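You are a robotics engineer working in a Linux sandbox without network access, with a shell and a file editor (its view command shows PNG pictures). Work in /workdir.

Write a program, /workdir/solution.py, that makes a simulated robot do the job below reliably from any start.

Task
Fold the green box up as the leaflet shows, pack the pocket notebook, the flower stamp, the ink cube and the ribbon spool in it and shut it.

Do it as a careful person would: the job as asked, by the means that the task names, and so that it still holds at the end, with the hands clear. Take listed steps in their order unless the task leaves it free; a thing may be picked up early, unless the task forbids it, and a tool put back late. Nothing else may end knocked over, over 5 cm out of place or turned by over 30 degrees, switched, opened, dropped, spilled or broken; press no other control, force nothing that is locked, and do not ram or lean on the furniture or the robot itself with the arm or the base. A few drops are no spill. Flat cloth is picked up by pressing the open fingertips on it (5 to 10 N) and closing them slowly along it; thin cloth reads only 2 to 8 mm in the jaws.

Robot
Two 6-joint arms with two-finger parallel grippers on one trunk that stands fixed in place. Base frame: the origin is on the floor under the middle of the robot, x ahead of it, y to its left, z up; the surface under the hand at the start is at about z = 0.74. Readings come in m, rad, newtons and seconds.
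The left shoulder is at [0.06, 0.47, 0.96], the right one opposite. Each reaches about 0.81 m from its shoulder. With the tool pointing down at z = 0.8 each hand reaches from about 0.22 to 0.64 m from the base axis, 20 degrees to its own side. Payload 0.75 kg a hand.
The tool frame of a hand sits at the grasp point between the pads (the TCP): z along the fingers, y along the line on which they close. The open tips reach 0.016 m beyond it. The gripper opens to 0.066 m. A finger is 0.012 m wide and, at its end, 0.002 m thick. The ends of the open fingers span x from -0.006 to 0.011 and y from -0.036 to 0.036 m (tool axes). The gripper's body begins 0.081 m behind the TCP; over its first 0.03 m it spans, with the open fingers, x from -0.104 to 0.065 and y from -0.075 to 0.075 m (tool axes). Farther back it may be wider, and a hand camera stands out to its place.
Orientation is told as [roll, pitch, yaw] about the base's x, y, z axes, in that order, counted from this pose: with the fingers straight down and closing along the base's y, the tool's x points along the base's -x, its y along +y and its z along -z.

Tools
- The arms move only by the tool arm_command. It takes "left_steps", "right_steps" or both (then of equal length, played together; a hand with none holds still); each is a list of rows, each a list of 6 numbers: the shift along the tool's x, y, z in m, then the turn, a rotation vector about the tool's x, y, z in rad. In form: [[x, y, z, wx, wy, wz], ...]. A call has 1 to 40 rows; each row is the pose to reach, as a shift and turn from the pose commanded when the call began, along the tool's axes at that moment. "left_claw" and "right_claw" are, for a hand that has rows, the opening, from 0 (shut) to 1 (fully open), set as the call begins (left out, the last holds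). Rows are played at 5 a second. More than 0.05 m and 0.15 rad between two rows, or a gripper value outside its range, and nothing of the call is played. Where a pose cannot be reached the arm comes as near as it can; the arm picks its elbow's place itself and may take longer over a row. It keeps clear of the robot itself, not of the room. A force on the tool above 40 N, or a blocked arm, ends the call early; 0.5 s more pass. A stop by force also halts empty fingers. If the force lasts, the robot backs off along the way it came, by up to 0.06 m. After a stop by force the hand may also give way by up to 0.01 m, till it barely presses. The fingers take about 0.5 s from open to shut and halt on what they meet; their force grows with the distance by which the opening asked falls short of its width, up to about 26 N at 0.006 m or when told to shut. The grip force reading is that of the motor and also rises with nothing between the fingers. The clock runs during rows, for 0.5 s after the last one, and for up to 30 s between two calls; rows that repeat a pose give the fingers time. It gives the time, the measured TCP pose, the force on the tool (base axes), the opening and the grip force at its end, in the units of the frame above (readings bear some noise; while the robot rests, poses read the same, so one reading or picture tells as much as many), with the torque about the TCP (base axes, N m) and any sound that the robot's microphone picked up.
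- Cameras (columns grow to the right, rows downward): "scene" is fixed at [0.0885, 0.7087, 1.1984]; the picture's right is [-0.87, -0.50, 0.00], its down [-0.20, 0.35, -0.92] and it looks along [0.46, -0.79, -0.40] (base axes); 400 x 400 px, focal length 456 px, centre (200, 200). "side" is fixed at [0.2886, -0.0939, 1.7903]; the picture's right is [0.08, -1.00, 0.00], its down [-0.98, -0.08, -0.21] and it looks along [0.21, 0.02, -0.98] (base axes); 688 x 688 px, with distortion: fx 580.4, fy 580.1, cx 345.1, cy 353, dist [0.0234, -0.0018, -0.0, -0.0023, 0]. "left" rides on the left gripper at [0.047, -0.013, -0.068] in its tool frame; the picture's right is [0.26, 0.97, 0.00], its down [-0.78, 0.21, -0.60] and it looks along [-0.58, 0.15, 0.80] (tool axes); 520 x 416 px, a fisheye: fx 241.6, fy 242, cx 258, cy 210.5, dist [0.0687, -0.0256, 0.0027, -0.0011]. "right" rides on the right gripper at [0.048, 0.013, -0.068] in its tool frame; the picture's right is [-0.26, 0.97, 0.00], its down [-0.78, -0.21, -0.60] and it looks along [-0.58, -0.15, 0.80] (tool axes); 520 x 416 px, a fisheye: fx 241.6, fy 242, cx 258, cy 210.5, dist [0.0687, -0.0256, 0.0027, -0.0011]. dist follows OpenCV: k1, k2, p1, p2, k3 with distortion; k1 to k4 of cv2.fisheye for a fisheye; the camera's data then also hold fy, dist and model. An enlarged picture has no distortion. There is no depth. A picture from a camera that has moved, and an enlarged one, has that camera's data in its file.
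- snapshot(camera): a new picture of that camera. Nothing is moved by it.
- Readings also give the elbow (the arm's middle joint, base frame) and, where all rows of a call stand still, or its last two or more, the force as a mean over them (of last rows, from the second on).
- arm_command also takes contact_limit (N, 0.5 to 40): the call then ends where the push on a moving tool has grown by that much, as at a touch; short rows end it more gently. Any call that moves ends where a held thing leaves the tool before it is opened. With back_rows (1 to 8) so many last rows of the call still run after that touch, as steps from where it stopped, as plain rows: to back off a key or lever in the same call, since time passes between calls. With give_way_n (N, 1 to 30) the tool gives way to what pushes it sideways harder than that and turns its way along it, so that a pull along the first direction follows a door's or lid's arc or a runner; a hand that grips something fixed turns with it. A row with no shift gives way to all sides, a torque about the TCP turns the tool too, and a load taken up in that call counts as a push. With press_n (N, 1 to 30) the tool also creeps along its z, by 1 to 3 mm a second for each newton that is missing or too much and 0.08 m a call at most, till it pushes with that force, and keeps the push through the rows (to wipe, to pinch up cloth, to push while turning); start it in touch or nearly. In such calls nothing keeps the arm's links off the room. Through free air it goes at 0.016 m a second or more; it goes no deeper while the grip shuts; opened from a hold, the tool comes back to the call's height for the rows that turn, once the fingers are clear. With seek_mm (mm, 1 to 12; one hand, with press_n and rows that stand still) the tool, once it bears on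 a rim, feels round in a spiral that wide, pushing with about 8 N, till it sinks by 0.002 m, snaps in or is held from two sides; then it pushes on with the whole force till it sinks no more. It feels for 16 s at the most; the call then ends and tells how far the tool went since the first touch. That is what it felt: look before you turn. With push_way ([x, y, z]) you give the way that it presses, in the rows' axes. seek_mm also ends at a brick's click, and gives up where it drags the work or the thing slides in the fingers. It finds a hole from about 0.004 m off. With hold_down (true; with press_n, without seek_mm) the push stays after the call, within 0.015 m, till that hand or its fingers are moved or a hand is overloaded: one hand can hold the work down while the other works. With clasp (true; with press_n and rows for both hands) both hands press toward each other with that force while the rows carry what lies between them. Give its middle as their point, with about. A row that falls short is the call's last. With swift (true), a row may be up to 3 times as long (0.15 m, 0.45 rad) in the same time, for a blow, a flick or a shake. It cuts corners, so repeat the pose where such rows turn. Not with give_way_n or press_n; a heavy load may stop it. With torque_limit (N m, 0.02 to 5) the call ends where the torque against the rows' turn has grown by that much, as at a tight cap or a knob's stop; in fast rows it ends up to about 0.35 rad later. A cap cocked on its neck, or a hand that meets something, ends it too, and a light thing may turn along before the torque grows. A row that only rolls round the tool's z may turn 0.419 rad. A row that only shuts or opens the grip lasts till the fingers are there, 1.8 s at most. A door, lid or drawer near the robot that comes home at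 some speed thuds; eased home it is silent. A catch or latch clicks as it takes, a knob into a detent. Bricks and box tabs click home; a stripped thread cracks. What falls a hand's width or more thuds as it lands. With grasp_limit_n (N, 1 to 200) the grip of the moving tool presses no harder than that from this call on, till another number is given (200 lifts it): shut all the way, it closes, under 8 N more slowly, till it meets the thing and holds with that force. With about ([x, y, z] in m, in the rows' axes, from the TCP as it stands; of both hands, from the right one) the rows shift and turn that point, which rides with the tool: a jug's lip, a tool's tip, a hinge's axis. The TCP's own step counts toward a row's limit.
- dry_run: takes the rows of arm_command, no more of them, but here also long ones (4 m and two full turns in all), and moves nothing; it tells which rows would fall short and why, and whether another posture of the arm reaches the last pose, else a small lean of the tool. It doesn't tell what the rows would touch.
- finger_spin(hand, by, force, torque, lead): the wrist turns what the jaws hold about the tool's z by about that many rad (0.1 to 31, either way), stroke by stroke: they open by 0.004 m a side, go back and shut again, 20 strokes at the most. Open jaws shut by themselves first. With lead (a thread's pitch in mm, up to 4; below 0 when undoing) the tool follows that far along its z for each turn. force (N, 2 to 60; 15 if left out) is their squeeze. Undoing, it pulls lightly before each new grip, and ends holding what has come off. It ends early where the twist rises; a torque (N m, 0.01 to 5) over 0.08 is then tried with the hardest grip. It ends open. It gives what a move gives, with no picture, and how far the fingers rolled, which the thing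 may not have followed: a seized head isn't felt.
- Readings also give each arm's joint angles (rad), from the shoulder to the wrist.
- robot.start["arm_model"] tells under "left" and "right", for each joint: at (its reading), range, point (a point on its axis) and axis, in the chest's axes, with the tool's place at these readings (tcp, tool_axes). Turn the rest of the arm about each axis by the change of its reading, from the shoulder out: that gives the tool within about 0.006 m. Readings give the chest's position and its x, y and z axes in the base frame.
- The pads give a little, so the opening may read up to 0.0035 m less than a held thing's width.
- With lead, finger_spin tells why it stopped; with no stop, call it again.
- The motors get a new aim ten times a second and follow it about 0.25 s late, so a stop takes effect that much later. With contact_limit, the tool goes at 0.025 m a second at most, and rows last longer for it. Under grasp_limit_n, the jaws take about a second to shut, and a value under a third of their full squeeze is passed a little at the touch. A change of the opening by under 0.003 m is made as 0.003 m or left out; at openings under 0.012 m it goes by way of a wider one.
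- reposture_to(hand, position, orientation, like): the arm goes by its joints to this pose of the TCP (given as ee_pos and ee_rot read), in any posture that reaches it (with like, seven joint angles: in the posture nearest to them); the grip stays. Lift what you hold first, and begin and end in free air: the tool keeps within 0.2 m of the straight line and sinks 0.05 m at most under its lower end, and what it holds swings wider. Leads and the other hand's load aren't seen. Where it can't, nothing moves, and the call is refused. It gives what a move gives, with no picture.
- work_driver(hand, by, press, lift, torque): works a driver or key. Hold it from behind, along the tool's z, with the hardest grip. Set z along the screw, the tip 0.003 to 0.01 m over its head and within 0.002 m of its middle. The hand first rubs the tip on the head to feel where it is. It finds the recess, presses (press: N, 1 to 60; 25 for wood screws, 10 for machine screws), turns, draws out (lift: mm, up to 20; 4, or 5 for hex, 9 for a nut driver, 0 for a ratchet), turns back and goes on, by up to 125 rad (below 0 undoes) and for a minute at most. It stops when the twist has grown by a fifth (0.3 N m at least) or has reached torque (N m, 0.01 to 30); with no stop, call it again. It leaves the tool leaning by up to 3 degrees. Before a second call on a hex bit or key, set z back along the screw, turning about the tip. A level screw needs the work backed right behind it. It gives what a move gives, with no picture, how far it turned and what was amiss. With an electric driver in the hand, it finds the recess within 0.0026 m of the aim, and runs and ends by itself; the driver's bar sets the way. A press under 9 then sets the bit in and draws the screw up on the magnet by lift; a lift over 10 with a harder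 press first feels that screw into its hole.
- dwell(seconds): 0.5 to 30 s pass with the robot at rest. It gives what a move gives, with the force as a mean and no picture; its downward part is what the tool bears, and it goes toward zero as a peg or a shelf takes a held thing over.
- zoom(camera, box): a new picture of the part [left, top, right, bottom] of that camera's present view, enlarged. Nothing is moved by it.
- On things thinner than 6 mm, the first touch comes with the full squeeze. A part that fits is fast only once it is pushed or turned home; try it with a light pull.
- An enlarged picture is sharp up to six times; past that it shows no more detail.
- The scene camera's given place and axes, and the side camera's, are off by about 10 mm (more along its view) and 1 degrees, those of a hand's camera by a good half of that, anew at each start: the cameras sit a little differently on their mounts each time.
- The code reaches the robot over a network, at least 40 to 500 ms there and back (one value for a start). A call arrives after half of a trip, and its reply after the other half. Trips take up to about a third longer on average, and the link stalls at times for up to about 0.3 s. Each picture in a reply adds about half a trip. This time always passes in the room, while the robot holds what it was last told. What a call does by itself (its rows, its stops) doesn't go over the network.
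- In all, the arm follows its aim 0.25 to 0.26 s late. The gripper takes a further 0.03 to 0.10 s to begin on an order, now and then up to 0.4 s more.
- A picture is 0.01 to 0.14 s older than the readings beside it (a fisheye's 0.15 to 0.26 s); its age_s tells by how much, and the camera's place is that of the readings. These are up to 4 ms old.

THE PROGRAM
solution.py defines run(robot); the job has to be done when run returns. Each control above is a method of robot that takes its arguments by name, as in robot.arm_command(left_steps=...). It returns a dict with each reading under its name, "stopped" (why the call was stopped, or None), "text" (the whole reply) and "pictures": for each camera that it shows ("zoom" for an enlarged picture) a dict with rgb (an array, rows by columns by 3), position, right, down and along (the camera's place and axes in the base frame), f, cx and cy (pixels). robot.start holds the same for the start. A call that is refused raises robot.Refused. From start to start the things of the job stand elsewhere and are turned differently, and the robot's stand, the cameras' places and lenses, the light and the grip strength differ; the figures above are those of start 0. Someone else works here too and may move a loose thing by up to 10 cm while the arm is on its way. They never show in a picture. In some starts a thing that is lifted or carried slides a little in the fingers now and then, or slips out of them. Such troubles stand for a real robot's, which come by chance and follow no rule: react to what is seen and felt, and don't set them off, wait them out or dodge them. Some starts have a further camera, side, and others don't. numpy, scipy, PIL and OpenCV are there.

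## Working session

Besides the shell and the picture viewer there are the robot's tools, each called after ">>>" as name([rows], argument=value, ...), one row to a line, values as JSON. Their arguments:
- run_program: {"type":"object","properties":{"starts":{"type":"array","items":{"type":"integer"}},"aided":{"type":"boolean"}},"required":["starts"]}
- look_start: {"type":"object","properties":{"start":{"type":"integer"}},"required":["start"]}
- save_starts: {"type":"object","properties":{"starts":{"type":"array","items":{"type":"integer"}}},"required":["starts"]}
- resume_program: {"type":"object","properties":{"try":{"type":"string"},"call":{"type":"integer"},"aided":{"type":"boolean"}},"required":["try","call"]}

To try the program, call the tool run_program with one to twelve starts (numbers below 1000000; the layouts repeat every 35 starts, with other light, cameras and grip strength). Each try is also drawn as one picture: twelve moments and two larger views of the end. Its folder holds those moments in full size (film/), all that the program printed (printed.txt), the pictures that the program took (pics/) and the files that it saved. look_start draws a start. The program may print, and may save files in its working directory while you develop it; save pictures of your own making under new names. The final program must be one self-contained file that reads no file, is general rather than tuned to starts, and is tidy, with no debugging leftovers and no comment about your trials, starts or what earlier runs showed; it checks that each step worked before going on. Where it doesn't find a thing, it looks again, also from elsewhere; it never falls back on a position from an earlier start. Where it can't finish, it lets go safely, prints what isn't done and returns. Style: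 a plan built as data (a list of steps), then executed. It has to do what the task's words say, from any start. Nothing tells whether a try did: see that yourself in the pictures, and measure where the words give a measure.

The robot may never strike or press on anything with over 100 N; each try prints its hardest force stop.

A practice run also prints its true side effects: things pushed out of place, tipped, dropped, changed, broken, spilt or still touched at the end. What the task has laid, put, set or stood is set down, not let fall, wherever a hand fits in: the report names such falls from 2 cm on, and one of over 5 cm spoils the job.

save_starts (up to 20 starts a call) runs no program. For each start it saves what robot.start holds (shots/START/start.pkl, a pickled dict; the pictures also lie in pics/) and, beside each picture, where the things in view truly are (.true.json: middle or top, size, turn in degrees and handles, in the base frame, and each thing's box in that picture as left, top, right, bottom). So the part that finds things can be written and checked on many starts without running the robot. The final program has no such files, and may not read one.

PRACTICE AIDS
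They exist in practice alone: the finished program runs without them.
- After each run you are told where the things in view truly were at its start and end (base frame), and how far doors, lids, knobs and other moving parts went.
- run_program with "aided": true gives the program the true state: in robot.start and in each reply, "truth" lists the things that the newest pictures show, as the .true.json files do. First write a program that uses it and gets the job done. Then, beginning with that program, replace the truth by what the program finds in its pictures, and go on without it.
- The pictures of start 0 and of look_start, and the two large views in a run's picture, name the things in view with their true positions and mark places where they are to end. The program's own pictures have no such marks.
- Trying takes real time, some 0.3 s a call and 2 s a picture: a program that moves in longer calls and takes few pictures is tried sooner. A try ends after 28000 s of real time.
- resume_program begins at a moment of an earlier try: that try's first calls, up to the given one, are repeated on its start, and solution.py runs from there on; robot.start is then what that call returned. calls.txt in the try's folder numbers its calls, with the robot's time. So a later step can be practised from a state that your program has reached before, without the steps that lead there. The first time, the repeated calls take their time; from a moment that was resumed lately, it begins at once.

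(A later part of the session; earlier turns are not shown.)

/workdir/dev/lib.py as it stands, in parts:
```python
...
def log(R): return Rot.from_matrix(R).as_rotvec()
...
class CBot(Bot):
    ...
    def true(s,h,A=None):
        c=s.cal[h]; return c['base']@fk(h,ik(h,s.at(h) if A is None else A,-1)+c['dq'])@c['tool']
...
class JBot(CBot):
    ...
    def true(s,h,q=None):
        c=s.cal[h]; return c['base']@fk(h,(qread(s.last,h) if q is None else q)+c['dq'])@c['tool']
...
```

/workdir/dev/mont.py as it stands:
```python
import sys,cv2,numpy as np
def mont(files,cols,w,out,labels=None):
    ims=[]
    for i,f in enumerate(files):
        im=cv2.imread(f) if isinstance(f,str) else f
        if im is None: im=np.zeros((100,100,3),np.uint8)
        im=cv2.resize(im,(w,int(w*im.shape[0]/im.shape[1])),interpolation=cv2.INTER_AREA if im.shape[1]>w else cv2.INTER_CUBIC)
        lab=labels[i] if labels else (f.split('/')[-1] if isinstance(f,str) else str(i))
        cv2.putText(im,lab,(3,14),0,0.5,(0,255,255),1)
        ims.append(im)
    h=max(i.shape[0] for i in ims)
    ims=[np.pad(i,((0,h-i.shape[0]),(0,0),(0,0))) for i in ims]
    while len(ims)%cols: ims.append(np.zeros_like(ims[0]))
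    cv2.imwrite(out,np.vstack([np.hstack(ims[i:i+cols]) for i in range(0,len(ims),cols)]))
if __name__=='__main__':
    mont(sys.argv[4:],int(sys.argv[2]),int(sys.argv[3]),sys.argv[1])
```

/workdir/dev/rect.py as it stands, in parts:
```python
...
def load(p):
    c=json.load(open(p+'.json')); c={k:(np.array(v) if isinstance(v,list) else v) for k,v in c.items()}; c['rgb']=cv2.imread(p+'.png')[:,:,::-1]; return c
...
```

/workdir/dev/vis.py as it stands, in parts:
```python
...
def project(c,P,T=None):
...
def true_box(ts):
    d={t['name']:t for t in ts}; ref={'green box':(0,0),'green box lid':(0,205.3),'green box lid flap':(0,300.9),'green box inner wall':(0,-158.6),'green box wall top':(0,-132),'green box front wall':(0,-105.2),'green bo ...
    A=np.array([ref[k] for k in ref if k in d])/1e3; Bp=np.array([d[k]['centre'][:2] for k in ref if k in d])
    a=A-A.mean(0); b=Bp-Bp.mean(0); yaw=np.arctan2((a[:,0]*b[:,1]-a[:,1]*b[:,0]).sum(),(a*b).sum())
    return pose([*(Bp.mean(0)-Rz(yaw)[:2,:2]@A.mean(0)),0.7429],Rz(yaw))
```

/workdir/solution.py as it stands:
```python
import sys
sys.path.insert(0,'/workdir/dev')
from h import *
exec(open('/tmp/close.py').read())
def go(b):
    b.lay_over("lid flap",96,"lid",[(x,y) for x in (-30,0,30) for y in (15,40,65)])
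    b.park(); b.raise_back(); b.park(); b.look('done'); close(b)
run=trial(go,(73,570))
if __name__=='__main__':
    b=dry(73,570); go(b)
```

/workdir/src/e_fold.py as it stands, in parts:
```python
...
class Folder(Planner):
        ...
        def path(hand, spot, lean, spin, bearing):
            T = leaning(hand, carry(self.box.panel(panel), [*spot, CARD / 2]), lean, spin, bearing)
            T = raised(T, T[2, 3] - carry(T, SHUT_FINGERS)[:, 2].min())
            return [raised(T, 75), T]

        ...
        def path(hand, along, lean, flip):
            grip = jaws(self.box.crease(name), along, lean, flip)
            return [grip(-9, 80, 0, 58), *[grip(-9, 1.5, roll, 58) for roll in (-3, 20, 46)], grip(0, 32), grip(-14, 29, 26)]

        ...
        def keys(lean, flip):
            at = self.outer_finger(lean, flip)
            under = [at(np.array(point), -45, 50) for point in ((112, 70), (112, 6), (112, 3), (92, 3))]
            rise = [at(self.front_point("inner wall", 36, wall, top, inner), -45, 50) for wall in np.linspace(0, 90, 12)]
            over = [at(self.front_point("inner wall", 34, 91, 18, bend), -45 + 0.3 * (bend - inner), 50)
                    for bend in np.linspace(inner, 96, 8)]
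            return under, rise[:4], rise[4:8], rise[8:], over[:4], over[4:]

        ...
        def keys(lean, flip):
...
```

View /workdir/dev/m.png

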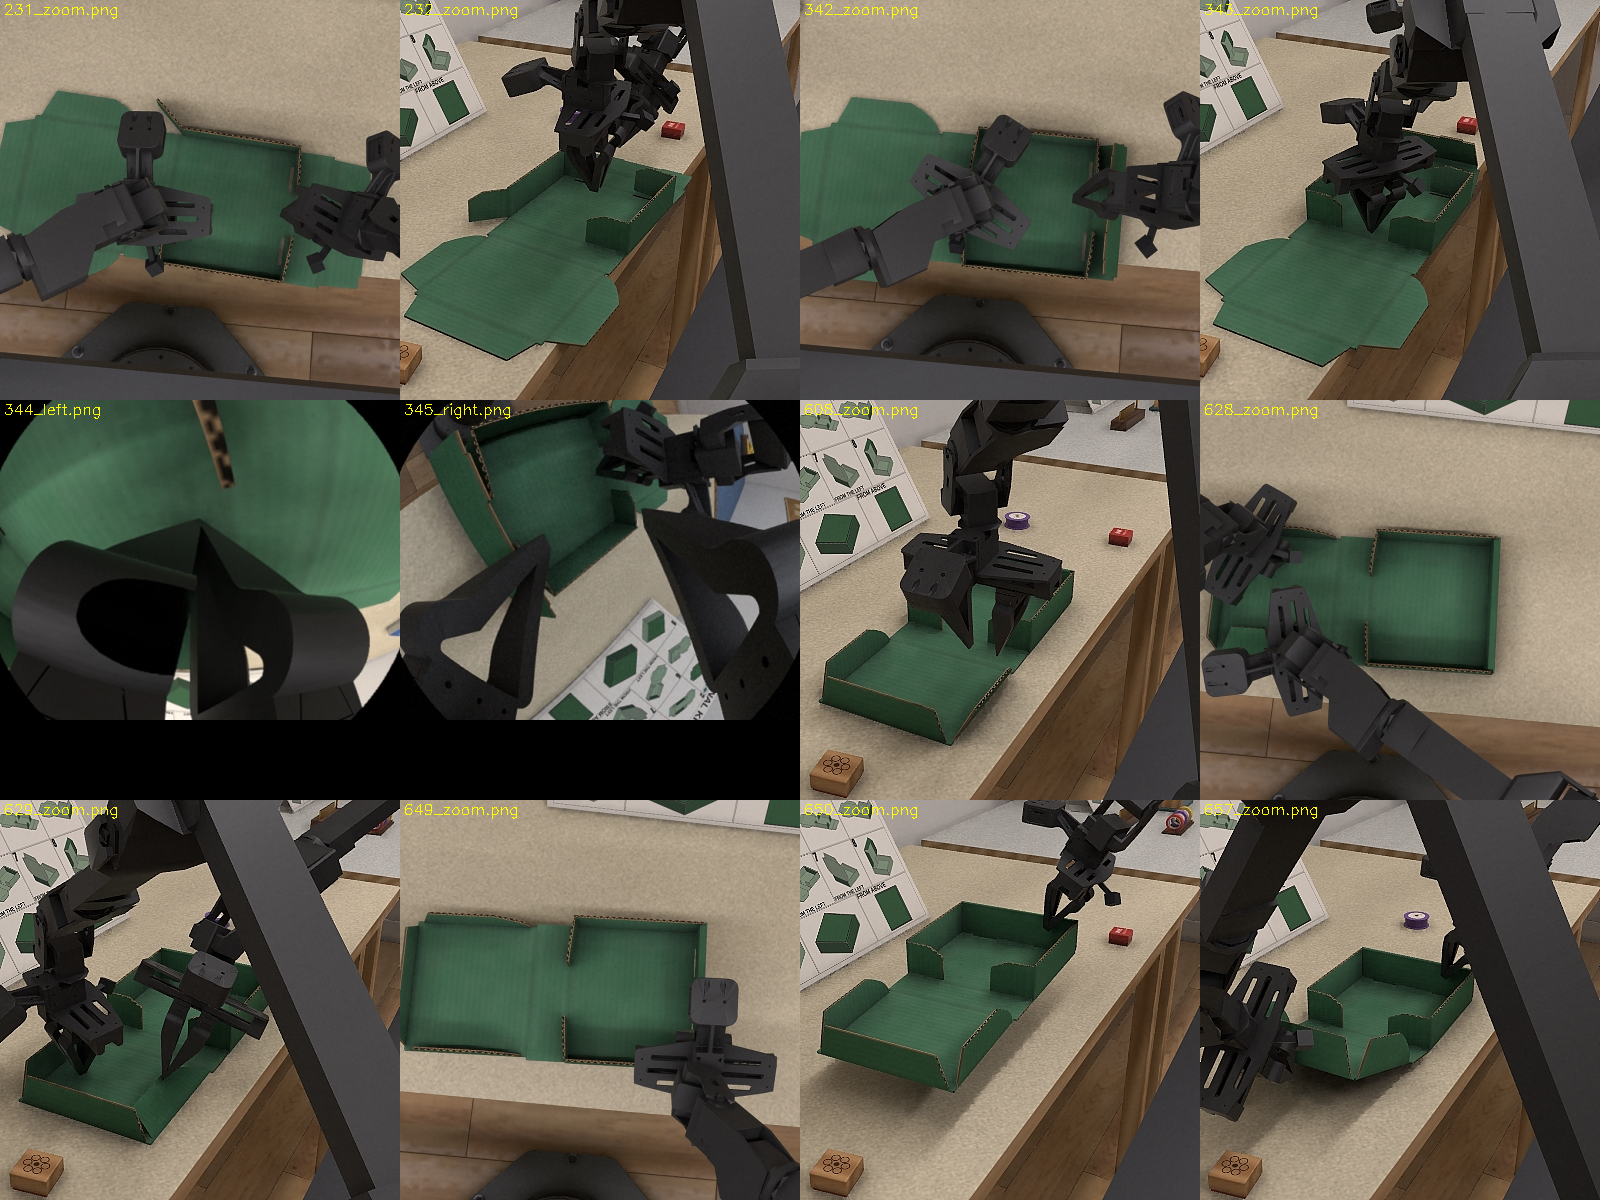

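```bash
cd /workdir; python3 - <<'E'
import json
t=json.load(open('shots/34/pics/000_side.true.json')); print(json.dumps(t)[:2500])
import pickle
st=pickle.load(open('shots/34/start.pkl','rb')); print(st.keys()); print(st['left_ee_pos'],st['left_ee_rot'])
for c,p in st['pictures'].items(): print(c,{k:v for k,v in p.items() if k!='rgb'},p['rgb'].shape)
E
cat > dev/col.py <<'E'
import sys,json,glob; sys.path.insert(0,'/workdir/dev')
from vis import *
R={}
for s in range(35):
    st=pickle.load(open(f'shots/{s}/start.pkl','rb')); ts=[]
    for c in st['pictures']: 
        t=json.load(open(f'shots/{s}/pics/000_{c}.true.json')); ts+=t if isinstance(t,list) else t['things']
    B=true_box(ts)
    for n,c in st['pictures'].items():
        im=cv2.GaussianBlur(c['rgb'].astype(np.float32),(0,0),1.0); L=np.log(im+6); a=L[...,1]-L[...,0]; b=L[...,0]-L[...,2]; lum=im.mean(-1)
        g=np.mgrid[-.25:.25:.01,-.35:.45:.01].reshape(2,-1).T; P=np.c_[g,0*g[:,0]]@B[:3,:3].T+B[:3,3]; uv=project(c,P); H,W=a.shape; ok=(uv>3).all(1)&(uv[:,0]<W-4)&(uv[:,1]<H-4); u,v=uv[ok].astype(int).T
        A,Bb,Lu=a[v,u],b[v,u],lum[v,u]; tab=(Lu>np.percentile(Lu,70))&(A<0.15); ta,tb,tl=np.median(A[tab]),np.median(Bb[tab]),np.median(Lu[tab]); gr=A-ta>0.35
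        dk=(lum<0.4*tl)&(lum>12)&(a-ta<0.3)
        if gr.sum()>10: R.setdefault(n if n in('side','scene') else 'hand',[]).append([ta,tb,tl,np.median(A[gr])-ta,np.median(Bb[gr])-tb,np.median(Lu[gr])/tl,np.median(a[dk])-ta,np.median(b[dk])-tb])
np.set_printoptions(precision=2,suppress=True,linewidth=200)
for n,v in R.items(): print(n,len(v)); print(np.percentile(v,[0,10,50,90,100],axis=0))
E
python3 dev/col.py
```

```text
{"time_s": 0.0, "things": [{"name": "green box", "centre": [0.331, 0.099, 0.741], "size": [0.173, 0.163, 0.003], "yaw": -138.0, "tilt": 0, "foot_top_z": [0.74, 0.743], "box": [249, 307, 400, 453]}, {"name": "pocket notebook", "centre": [0.286, 0.367, 0.748], "size": [0.055, 0.085, 0.016], "yaw": 100.0, "tilt": 0, "foot_top_z": [0.74, 0.756], "box": [131, 416, 187, 483]}, {"name": "green box inside", "top": [0.332, 0.098, 0.743], "size": [0.146, 0.126], "yaw": -138.0}, {"name": "flower stamp", "centre": [0.418, 0.325, 0.75], "size": [0.038, 0.038, 0.02], "yaw": -40.0, "tilt": 0, "foot_top_z": [0.74, 0.76], "box": [152, 342, 188, 376]}, {"name": "ink cube", "centre": [0.292, -0.333, 0.75], "size": [0.034, 0.034, 0.02], "yaw": 120.0, "tilt": 0, "foot_top_z": [0.74, 0.76], "box": [580, 318, 614, 349]}, {"name": "ribbon spool", "centre": [0.56, -0.212, 0.749], "size": [0.046, 0.046, 0.018], "yaw": -139.0, "tilt": 0, "foot_top_z": [0.74, 0.758], "box": [461, 186, 488, 211]}, {"name": "green box right back ear", "centre": [0.319, -0.052, 0.741], "handles": [[0.336, -0.064, 0.741]], "moves": "turns", "axis": [-0.74, -0.67, 0.0], "pivot": [0.301, -0.033, 0.741], "now": 0.0, "shut_open": [90.0, 0.0], "box": [400, 341, 436, 382]}, {"name": "green box right lid wing", "centre": [0.396, -0.123, 0.741], "handles": [[0.394, -0.139, 0.741]], "moves": "turns", "axis": [-0.67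, 0.74, 0.0], "pivot": [0.408, -0.108, 0.741], "now": 0.0, "shut_open": [90.0, 0.0], "box": [416, 294, 470, 338]}, {"name": "green box back wall", "centre": [0.402, 0.021, 0.741], "moves": "turns", "axis": [-0.74, -0.67, 0.0], "pivot": [0.386, 0.038, 0.741], "now": -0.0, "shut_open": [90.0, 0.0], "box": [309, 284, 416, 365]}, {"name": "green box lid", "centre": [0.468, -0.054, 0.741], "moves": "turns", "axis": [-0.74, -0.67, 0.0], "pivot": [0.417, 0.003, 0.741], "now": 0.0, "shut_open": [90.0, 0.0], "box": [327, 214, 444, 339]}, {"name": "green box right side", "centre": [0.249, 0.025, 0.741], "moves": "turns", "axis": [-0.67, 0.74, 0.0], "pivot": [0.267, 0.041, 0.741], "now": 0.0, "shut_open": [90.0, 0.0], "box": [343, 367, 424, 465]}, {"name": "green box left front ear", "centre": [0.341, 0.252, 0.741], "handles": [[0.319, 0.263, 0.741]], "moves": "turns", "axis": [0.74, 0.67, 0.0], "pivot": [0.361, 0.231, 0.741], "now": -0.0, "shut_open": [90.0, 0.0], "box": [209, 373, 248, 419]}, {"name": "green box left side", "centre": [0.413, 0.173, 0.741], "moves": "turns", "axis": [0.67, -0.74, 0.0], "pivot": [
dict_keys(['stopped', 'text', 'clock', 'left_ee_pos', 'left_ee_rot', 'left_force', 'left_wrist_torque', 'left_width', 'left_gripper_force', 'left_joint angles', 'left_elbow', 'right_ee_pos', 'right_ee_rot', 'right_force', 'right_wrist_torque', 'right_width', 'right_gripper_force', 'right_joint angles', 'right_elbow', 'chest position', 'chest axes', 'pictures', 'arm_model'])
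[0.4287, 0.3113, 0.99] [0.003, 0.013, -0.003]
scene {'position': array([ 0.1017, -0.756 ,  1.1911]), 'right': array([ 0.9487, -0.3162,  0.    ]), 'down': array([-0.1363, -0.409 , -0.9023]), 'along': array([ 0.2853,  0.856 , -0.4312]), 'f': 404.4, 'cx': 200.0, 'cy': 200.0, 'age_s': 0.064} (400, 400, 3)
right {'position': array([ 0.2982, -0.0582,  1.043 ]), 'right': array([ 0.2516,  0.9677, -0.0142]), 'down': array([ 0.7822, -0.1947,  0.5918]), 'along': array([ 0.5699, -0.16  , -0.806 ]), 'f': 241.6, 'cx': 258.0, 'cy': 210.5, 'fy': 242.0, 'dist': array([ 0.0687, -0.0256,  0.0027, -0.0011]), 'model': 'fisheye', 'age_s': 0.218} (416, 520, 3)
left {'position': array([0.3819, 0.299 , 1.059 ]), 'right': array([-0.253 ,  0.9674,  0.0082]), 'down': array([0.7838, 0.1999, 0.5879]), 'along': array([ 0.5672,  0.1552, -0.8089]), 'f': 241.6, 'cx': 258.0, 'cy': 210.5, 'fy': 242.0, 'dist': array([ 0.0687, -0.0256,  0.0027, -0.0011]), 'model': 'fisheye', 'age_s': 0.247} (416, 520, 3)
side {'position': array([0.108 , 0.1204, 1.7387]), 'right': array([-0.2486, -0.9686,  0.    ]), 'down': array([-0.938 ,  0.2407, -0.2494]), 'along': array([ 0.2416, -0.062 , -0.9684]), 'f': 654.7, 'cx': 345.1, 'cy': 353.0, 'fy': 654.4, 'dist': array([ 0.0234, -0.0018, -0.    , -0.0023,  0.    ]), 'model': 'radial', 'age_s': 0.059} (688, 688, 3)
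scene 35
[[ -0.16   0.05 119.31   0.44  -0.39   0.47   0.01  -0.25]
 [ -0.11   0.14 132.06   0.45  -0.38   0.48   0.03  -0.22]
 [ -0.08   0.2  144.21   0.46  -0.36   0.49   0.04  -0.19]
 [ -0.04   0.3  168.85   0.46  -0.35   0.51   0.05  -0.14]
 [  0.03   0.37 177.33   0.47  -0.34   0.52   0.07  -0.12]]
hand 70
[[ -0.17   0.04 116.66   0.45  -0.38   0.46   0.01  -0.18]
 [ -0.13   0.14 127.9    0.46  -0.38   0.47   0.03  -0.16]
 [ -0.08   0.21 145.74   0.46  -0.37   0.49   0.04  -0.14]
 [ -0.04   0.32 164.76   0.47  -0.36   0.51   0.05  -0.12]
 [  0.03   0.39 192.24   0.48  -0.34   0.54   0.06  -0.1 ]]
side 35
[[ -0.15   0.09 100.43   0.45  -0.39   0.44   0.05  -0.26]
 [ -0.11   0.15 125.29   0.46  -0.38   0.48   0.05  -0.24]
 [ -0.08   0.22 142.59   0.46  -0.37   0.49   0.06  -0.22]
 [ -0.05   0.27 167.33   0.47  -0.35   0.52   0.06  -0.21]
 [  0.01   0.36 172.96   0.48  -0.35   0.53   0.07  -0.19]]
```

```bash
cd /workdir; for r in 047 048 049 050 051 068 073; do echo "--- $r"; grep -v "^import\|^sys\|^from" runs/${r}_start0/solution.py | head -24 | cut -c1-220; done; cat runs/051_start0/printed.txt | cut -c1-260 | head -20
```

```text
--- 047
SP=[(x,y) for x in (-40,0,40) for y in (-60,0,60)]
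def go(b):
    for n in ('left side','right side'): b.lay_over(n,94,'base',SP)
    for n,g in (('left front ear',85),('right front ear',85),('left back ear',87),('right back ear',87)): b.turn_ear(n,g,'base',SP)
    b.park(); b.look()
run=trial(go,(45,56))
--- 048
SP=[(x,y) for x in (-40,0,40) for y in (-60,0,60)]
def go(b):
    for n,g in (('left front ear',85),('right front ear',85),('left back ear',87),('right back ear',87)): b.turn_ear(n,g,'base',SP)
    b.park(); b.look()
run=trial(go,(47,114))
--- 049
SP=[(x,y) for x in (-30,0,30) for y in (45,65)]
def go(b):
    h,o=b.start_fold('wall top',(-15,0,15)); b.let_up(h); b.park(); b.look()
    b.roll_front(SP)
run=trial(go,(48,231))
--- 050
SP=[(x,y) for x in (-30,0,30) for y in (45,65)]
def go(b):
    b.raise_front(SP); b.roll_front(SP)
run=trial(go,(49,267))
--- 051
SP=[(x,y) for x in (-30,0,30) for y in (45,65)]
def go(b):
    b.raise_front(SP); b.roll_front(SP)
run=trial(go,(49,267))
--- 068
def go(b):
    L,R=b.hands
    b.lock_front(R); b.park()
    for name,along,goal,spots in (("lid flap",(-30,0,30),100,[(x,y) for x in (-30,0,30) for y in (15,40,65)]),
        ("right lid wing",(0,15,30),95,[(x,y) for x in (-50,-25,0) for y in (15,45,75)]),
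        ("left lid wing",(0,-15,-30),95,[(x,y) for x in (50,25,0) for y in (15,45,75)])):
        if name!="lid flap": along=[-a for a in along]
        hand,opt=b.start_fold(name,along); h=b.clamp(hand,name,opt); b.bend(hand,name,opt,h); b.look(name)
        b.lay_over(name,goal,"lid",spots)
    b.park(); b.look('done')
run=trial(go,(60,332))
if __name__=='__main__':
    b=dry(60,332)
    def look(name='',*a,**k):
        if name in PANELS and b.box.angle[name]<20: b.box.angle[name]=25
    b.look=look; b.pinch=lambda *a:None; go(b)
--- 073
def go(b):
    L,R=b.hands
    b.lay_over("left lid wing",86,"lid",[(x,y) for x in (50,25,0) for y in (15,45,75)])
    b.park(); b.raise_back(); b.park(); b.look('done')
    b.box.angle.update({'back wall':43,'lid':2})
    hand,holder=L,R; wall,lid=43,2
    folds = [(wall - 12, lid), (wall, lid), ((wall + 90) / 2, lid + 5), (90, lid + 10), (90, 42), (90, 52), (90, 62), (90, 70),(90,76), (90, 83), (90, 90)]
    states = [(b.box.folded({"back wall": wall, "lid": lid}), 115) for wall, lid in folds]
    hold = b.wall_hold(holder, [states[4][0]], ["left side", "right side", "front wall"])
    way = b.lid_ways(hand, states); b.note(hold,way)
    sweep = hand.at(way.postures)
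    b.take_hold(hold); b.stay(holder, 2, push=-6 * Z); b.approach(hand, sweep[0], 0); b.move(hand, *sweep[1:5]); b.look("half")
    b.drop_hold(hold); b.box.angle.update(states[4][0].angle); b.park(holder); b.look('free')
    states = [(b.box.folded({"back wall": wall, "lid": lid}), 115) for wall, lid in folds]
    sweep=[touching(box.panel("lid"), "lid", 0, out, sweep[0]) for box,out in states]
    for T in sweep[5:9]:
        b.move(hand, T, step=6); b.settle(hand); b.look("", brief=True)
    b.look('landed',CAMS)
run=trial(go,(72,541))
if __name__=='__main__':
    b=dry(72,541); go(b)
pair r 1.00 {'lean': 0, 'flip': 0} l 0.93 {'spot': (0, 65), 'lean': 10, 'spin': 0, 'bearing': 30} 31.7 | lag 5.7 | lag 2.3 | lag 3.9 | lag 3.4 | lag 2.6 | 
 [288] held [377.8 -97.3] -0.9 tilt 0 iw=101 wt=19 rbe=85 lbe=84 fw=87 rfe=89 lfe=89 rs=87 ls=87

 [295] raised [377.7 -97.3] -0.9 tilt 0 rbe=85 lbe=84 iw=60 rs=87 ls=87 wt=7 fw=49 rfe=86 lfe=85
pair r 0.58 {'lean': 8, 'flip': 0} l 0.75 {'spot': (0, 65), 'lean': 30, 'spin': 315, 'bearing': -30} 57.6 | 
 [317] up [377.6 -96.6] -1.0 tilt 0 wt=7 iw=60 fw=90 rbe=85 lbe=84 rfe=90 lfe=90 rs=87 ls=87
lag 6.6 43.6 0.0 | 
 [322] down [377.9 -96.6] -0.8 tilt 0 wt=7 iw=60 fw=90 rbe=85 lbe=84 rfe=90 lfe=90 rs=87 ls=87
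lag 8.0 43.6 0.0 | 
 [327] down [377.9 -96.5] -0.8 tilt 0 iw=60 wt=7 fw=90 rbe=85 lbe=84 rfe=90 lfe=90 rs=87 ls=87
lag 9.7 39.6 0.2 | 
 [332] down [378.6 -96. ] -0.5 tilt 0 iw=67 wt=8 fw=91 rbe=85 lbe=84 rfe=92 lfe=92 rs=87 ls=87

  TEXT 333 ['stopped in row 4 (right hand): the force on the tool passed its limit at 40 N (the readings are from after the stop); the commanded pose is now the measured one']
Traceback (most recent call last):
  File "a_core.py", line 289, in move_both
  File "/workdir/dev/h.py", line 32, in play
    def play(s,*a,**k): super().play(*a,**k); s.keep()
                        ~~~~~~~~~~~~^^^^^^^^
  File "a_core.py", line 274, in play
```

```bash
cd /workdir; python3 - <<'E'
import json,glob
for s in range(35):
    for f in glob.glob(f'shots/{s}/pics/*.true.json'):
        for t in json.load(open(f))['things']:
            if not any(k in t['name'] for k in ('green box','notebook','stamp','ink','spool')): print(s,f[-14:],t)
E
cp shots/0/pics/000_scene.png /tmp/a.png; python3 dev/mont.py dev/m.png 2 800 shots/0/pics/000_scene.png shots/0/pics/000_side.png
```

```text
34 side.true.json {'name': 'leaflet', 'centre': [0.645, 0.175, 0.873], 'size': [0.42, 0.193, 0.265], 'yaw': -76.0, 'tilt': 0, 'foot_top_z': [0.74, 1.005], 'box': [30, 15, 374, 316]}
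34 cene.true.json {'name': 'leaflet', 'centre': [0.645, 0.175, 0.873], 'size': [0.42, 0.193, 0.265], 'yaw': -76.0, 'tilt': 0, 'foot_top_z': [0.74, 1.005], 'box': [207, 75, 370, 220]}
34 ight.true.json {'name': 'leaflet', 'centre': [0.645, 0.175, 0.873], 'size': [0.42, 0.193, 0.265], 'yaw': -76.0, 'tilt': 0, 'foot_top_z': [0.74, 1.005], 'box': [296, 124, 512, 416]}
34 left.true.json {'name': 'leaflet', 'centre': [0.645, 0.175, 0.873], 'size': [0.42, 0.193, 0.265], 'yaw': -76.0, 'tilt': 0, 'foot_top_z': [0.74, 1.005], 'box': [3, 161, 281, 405]}
```

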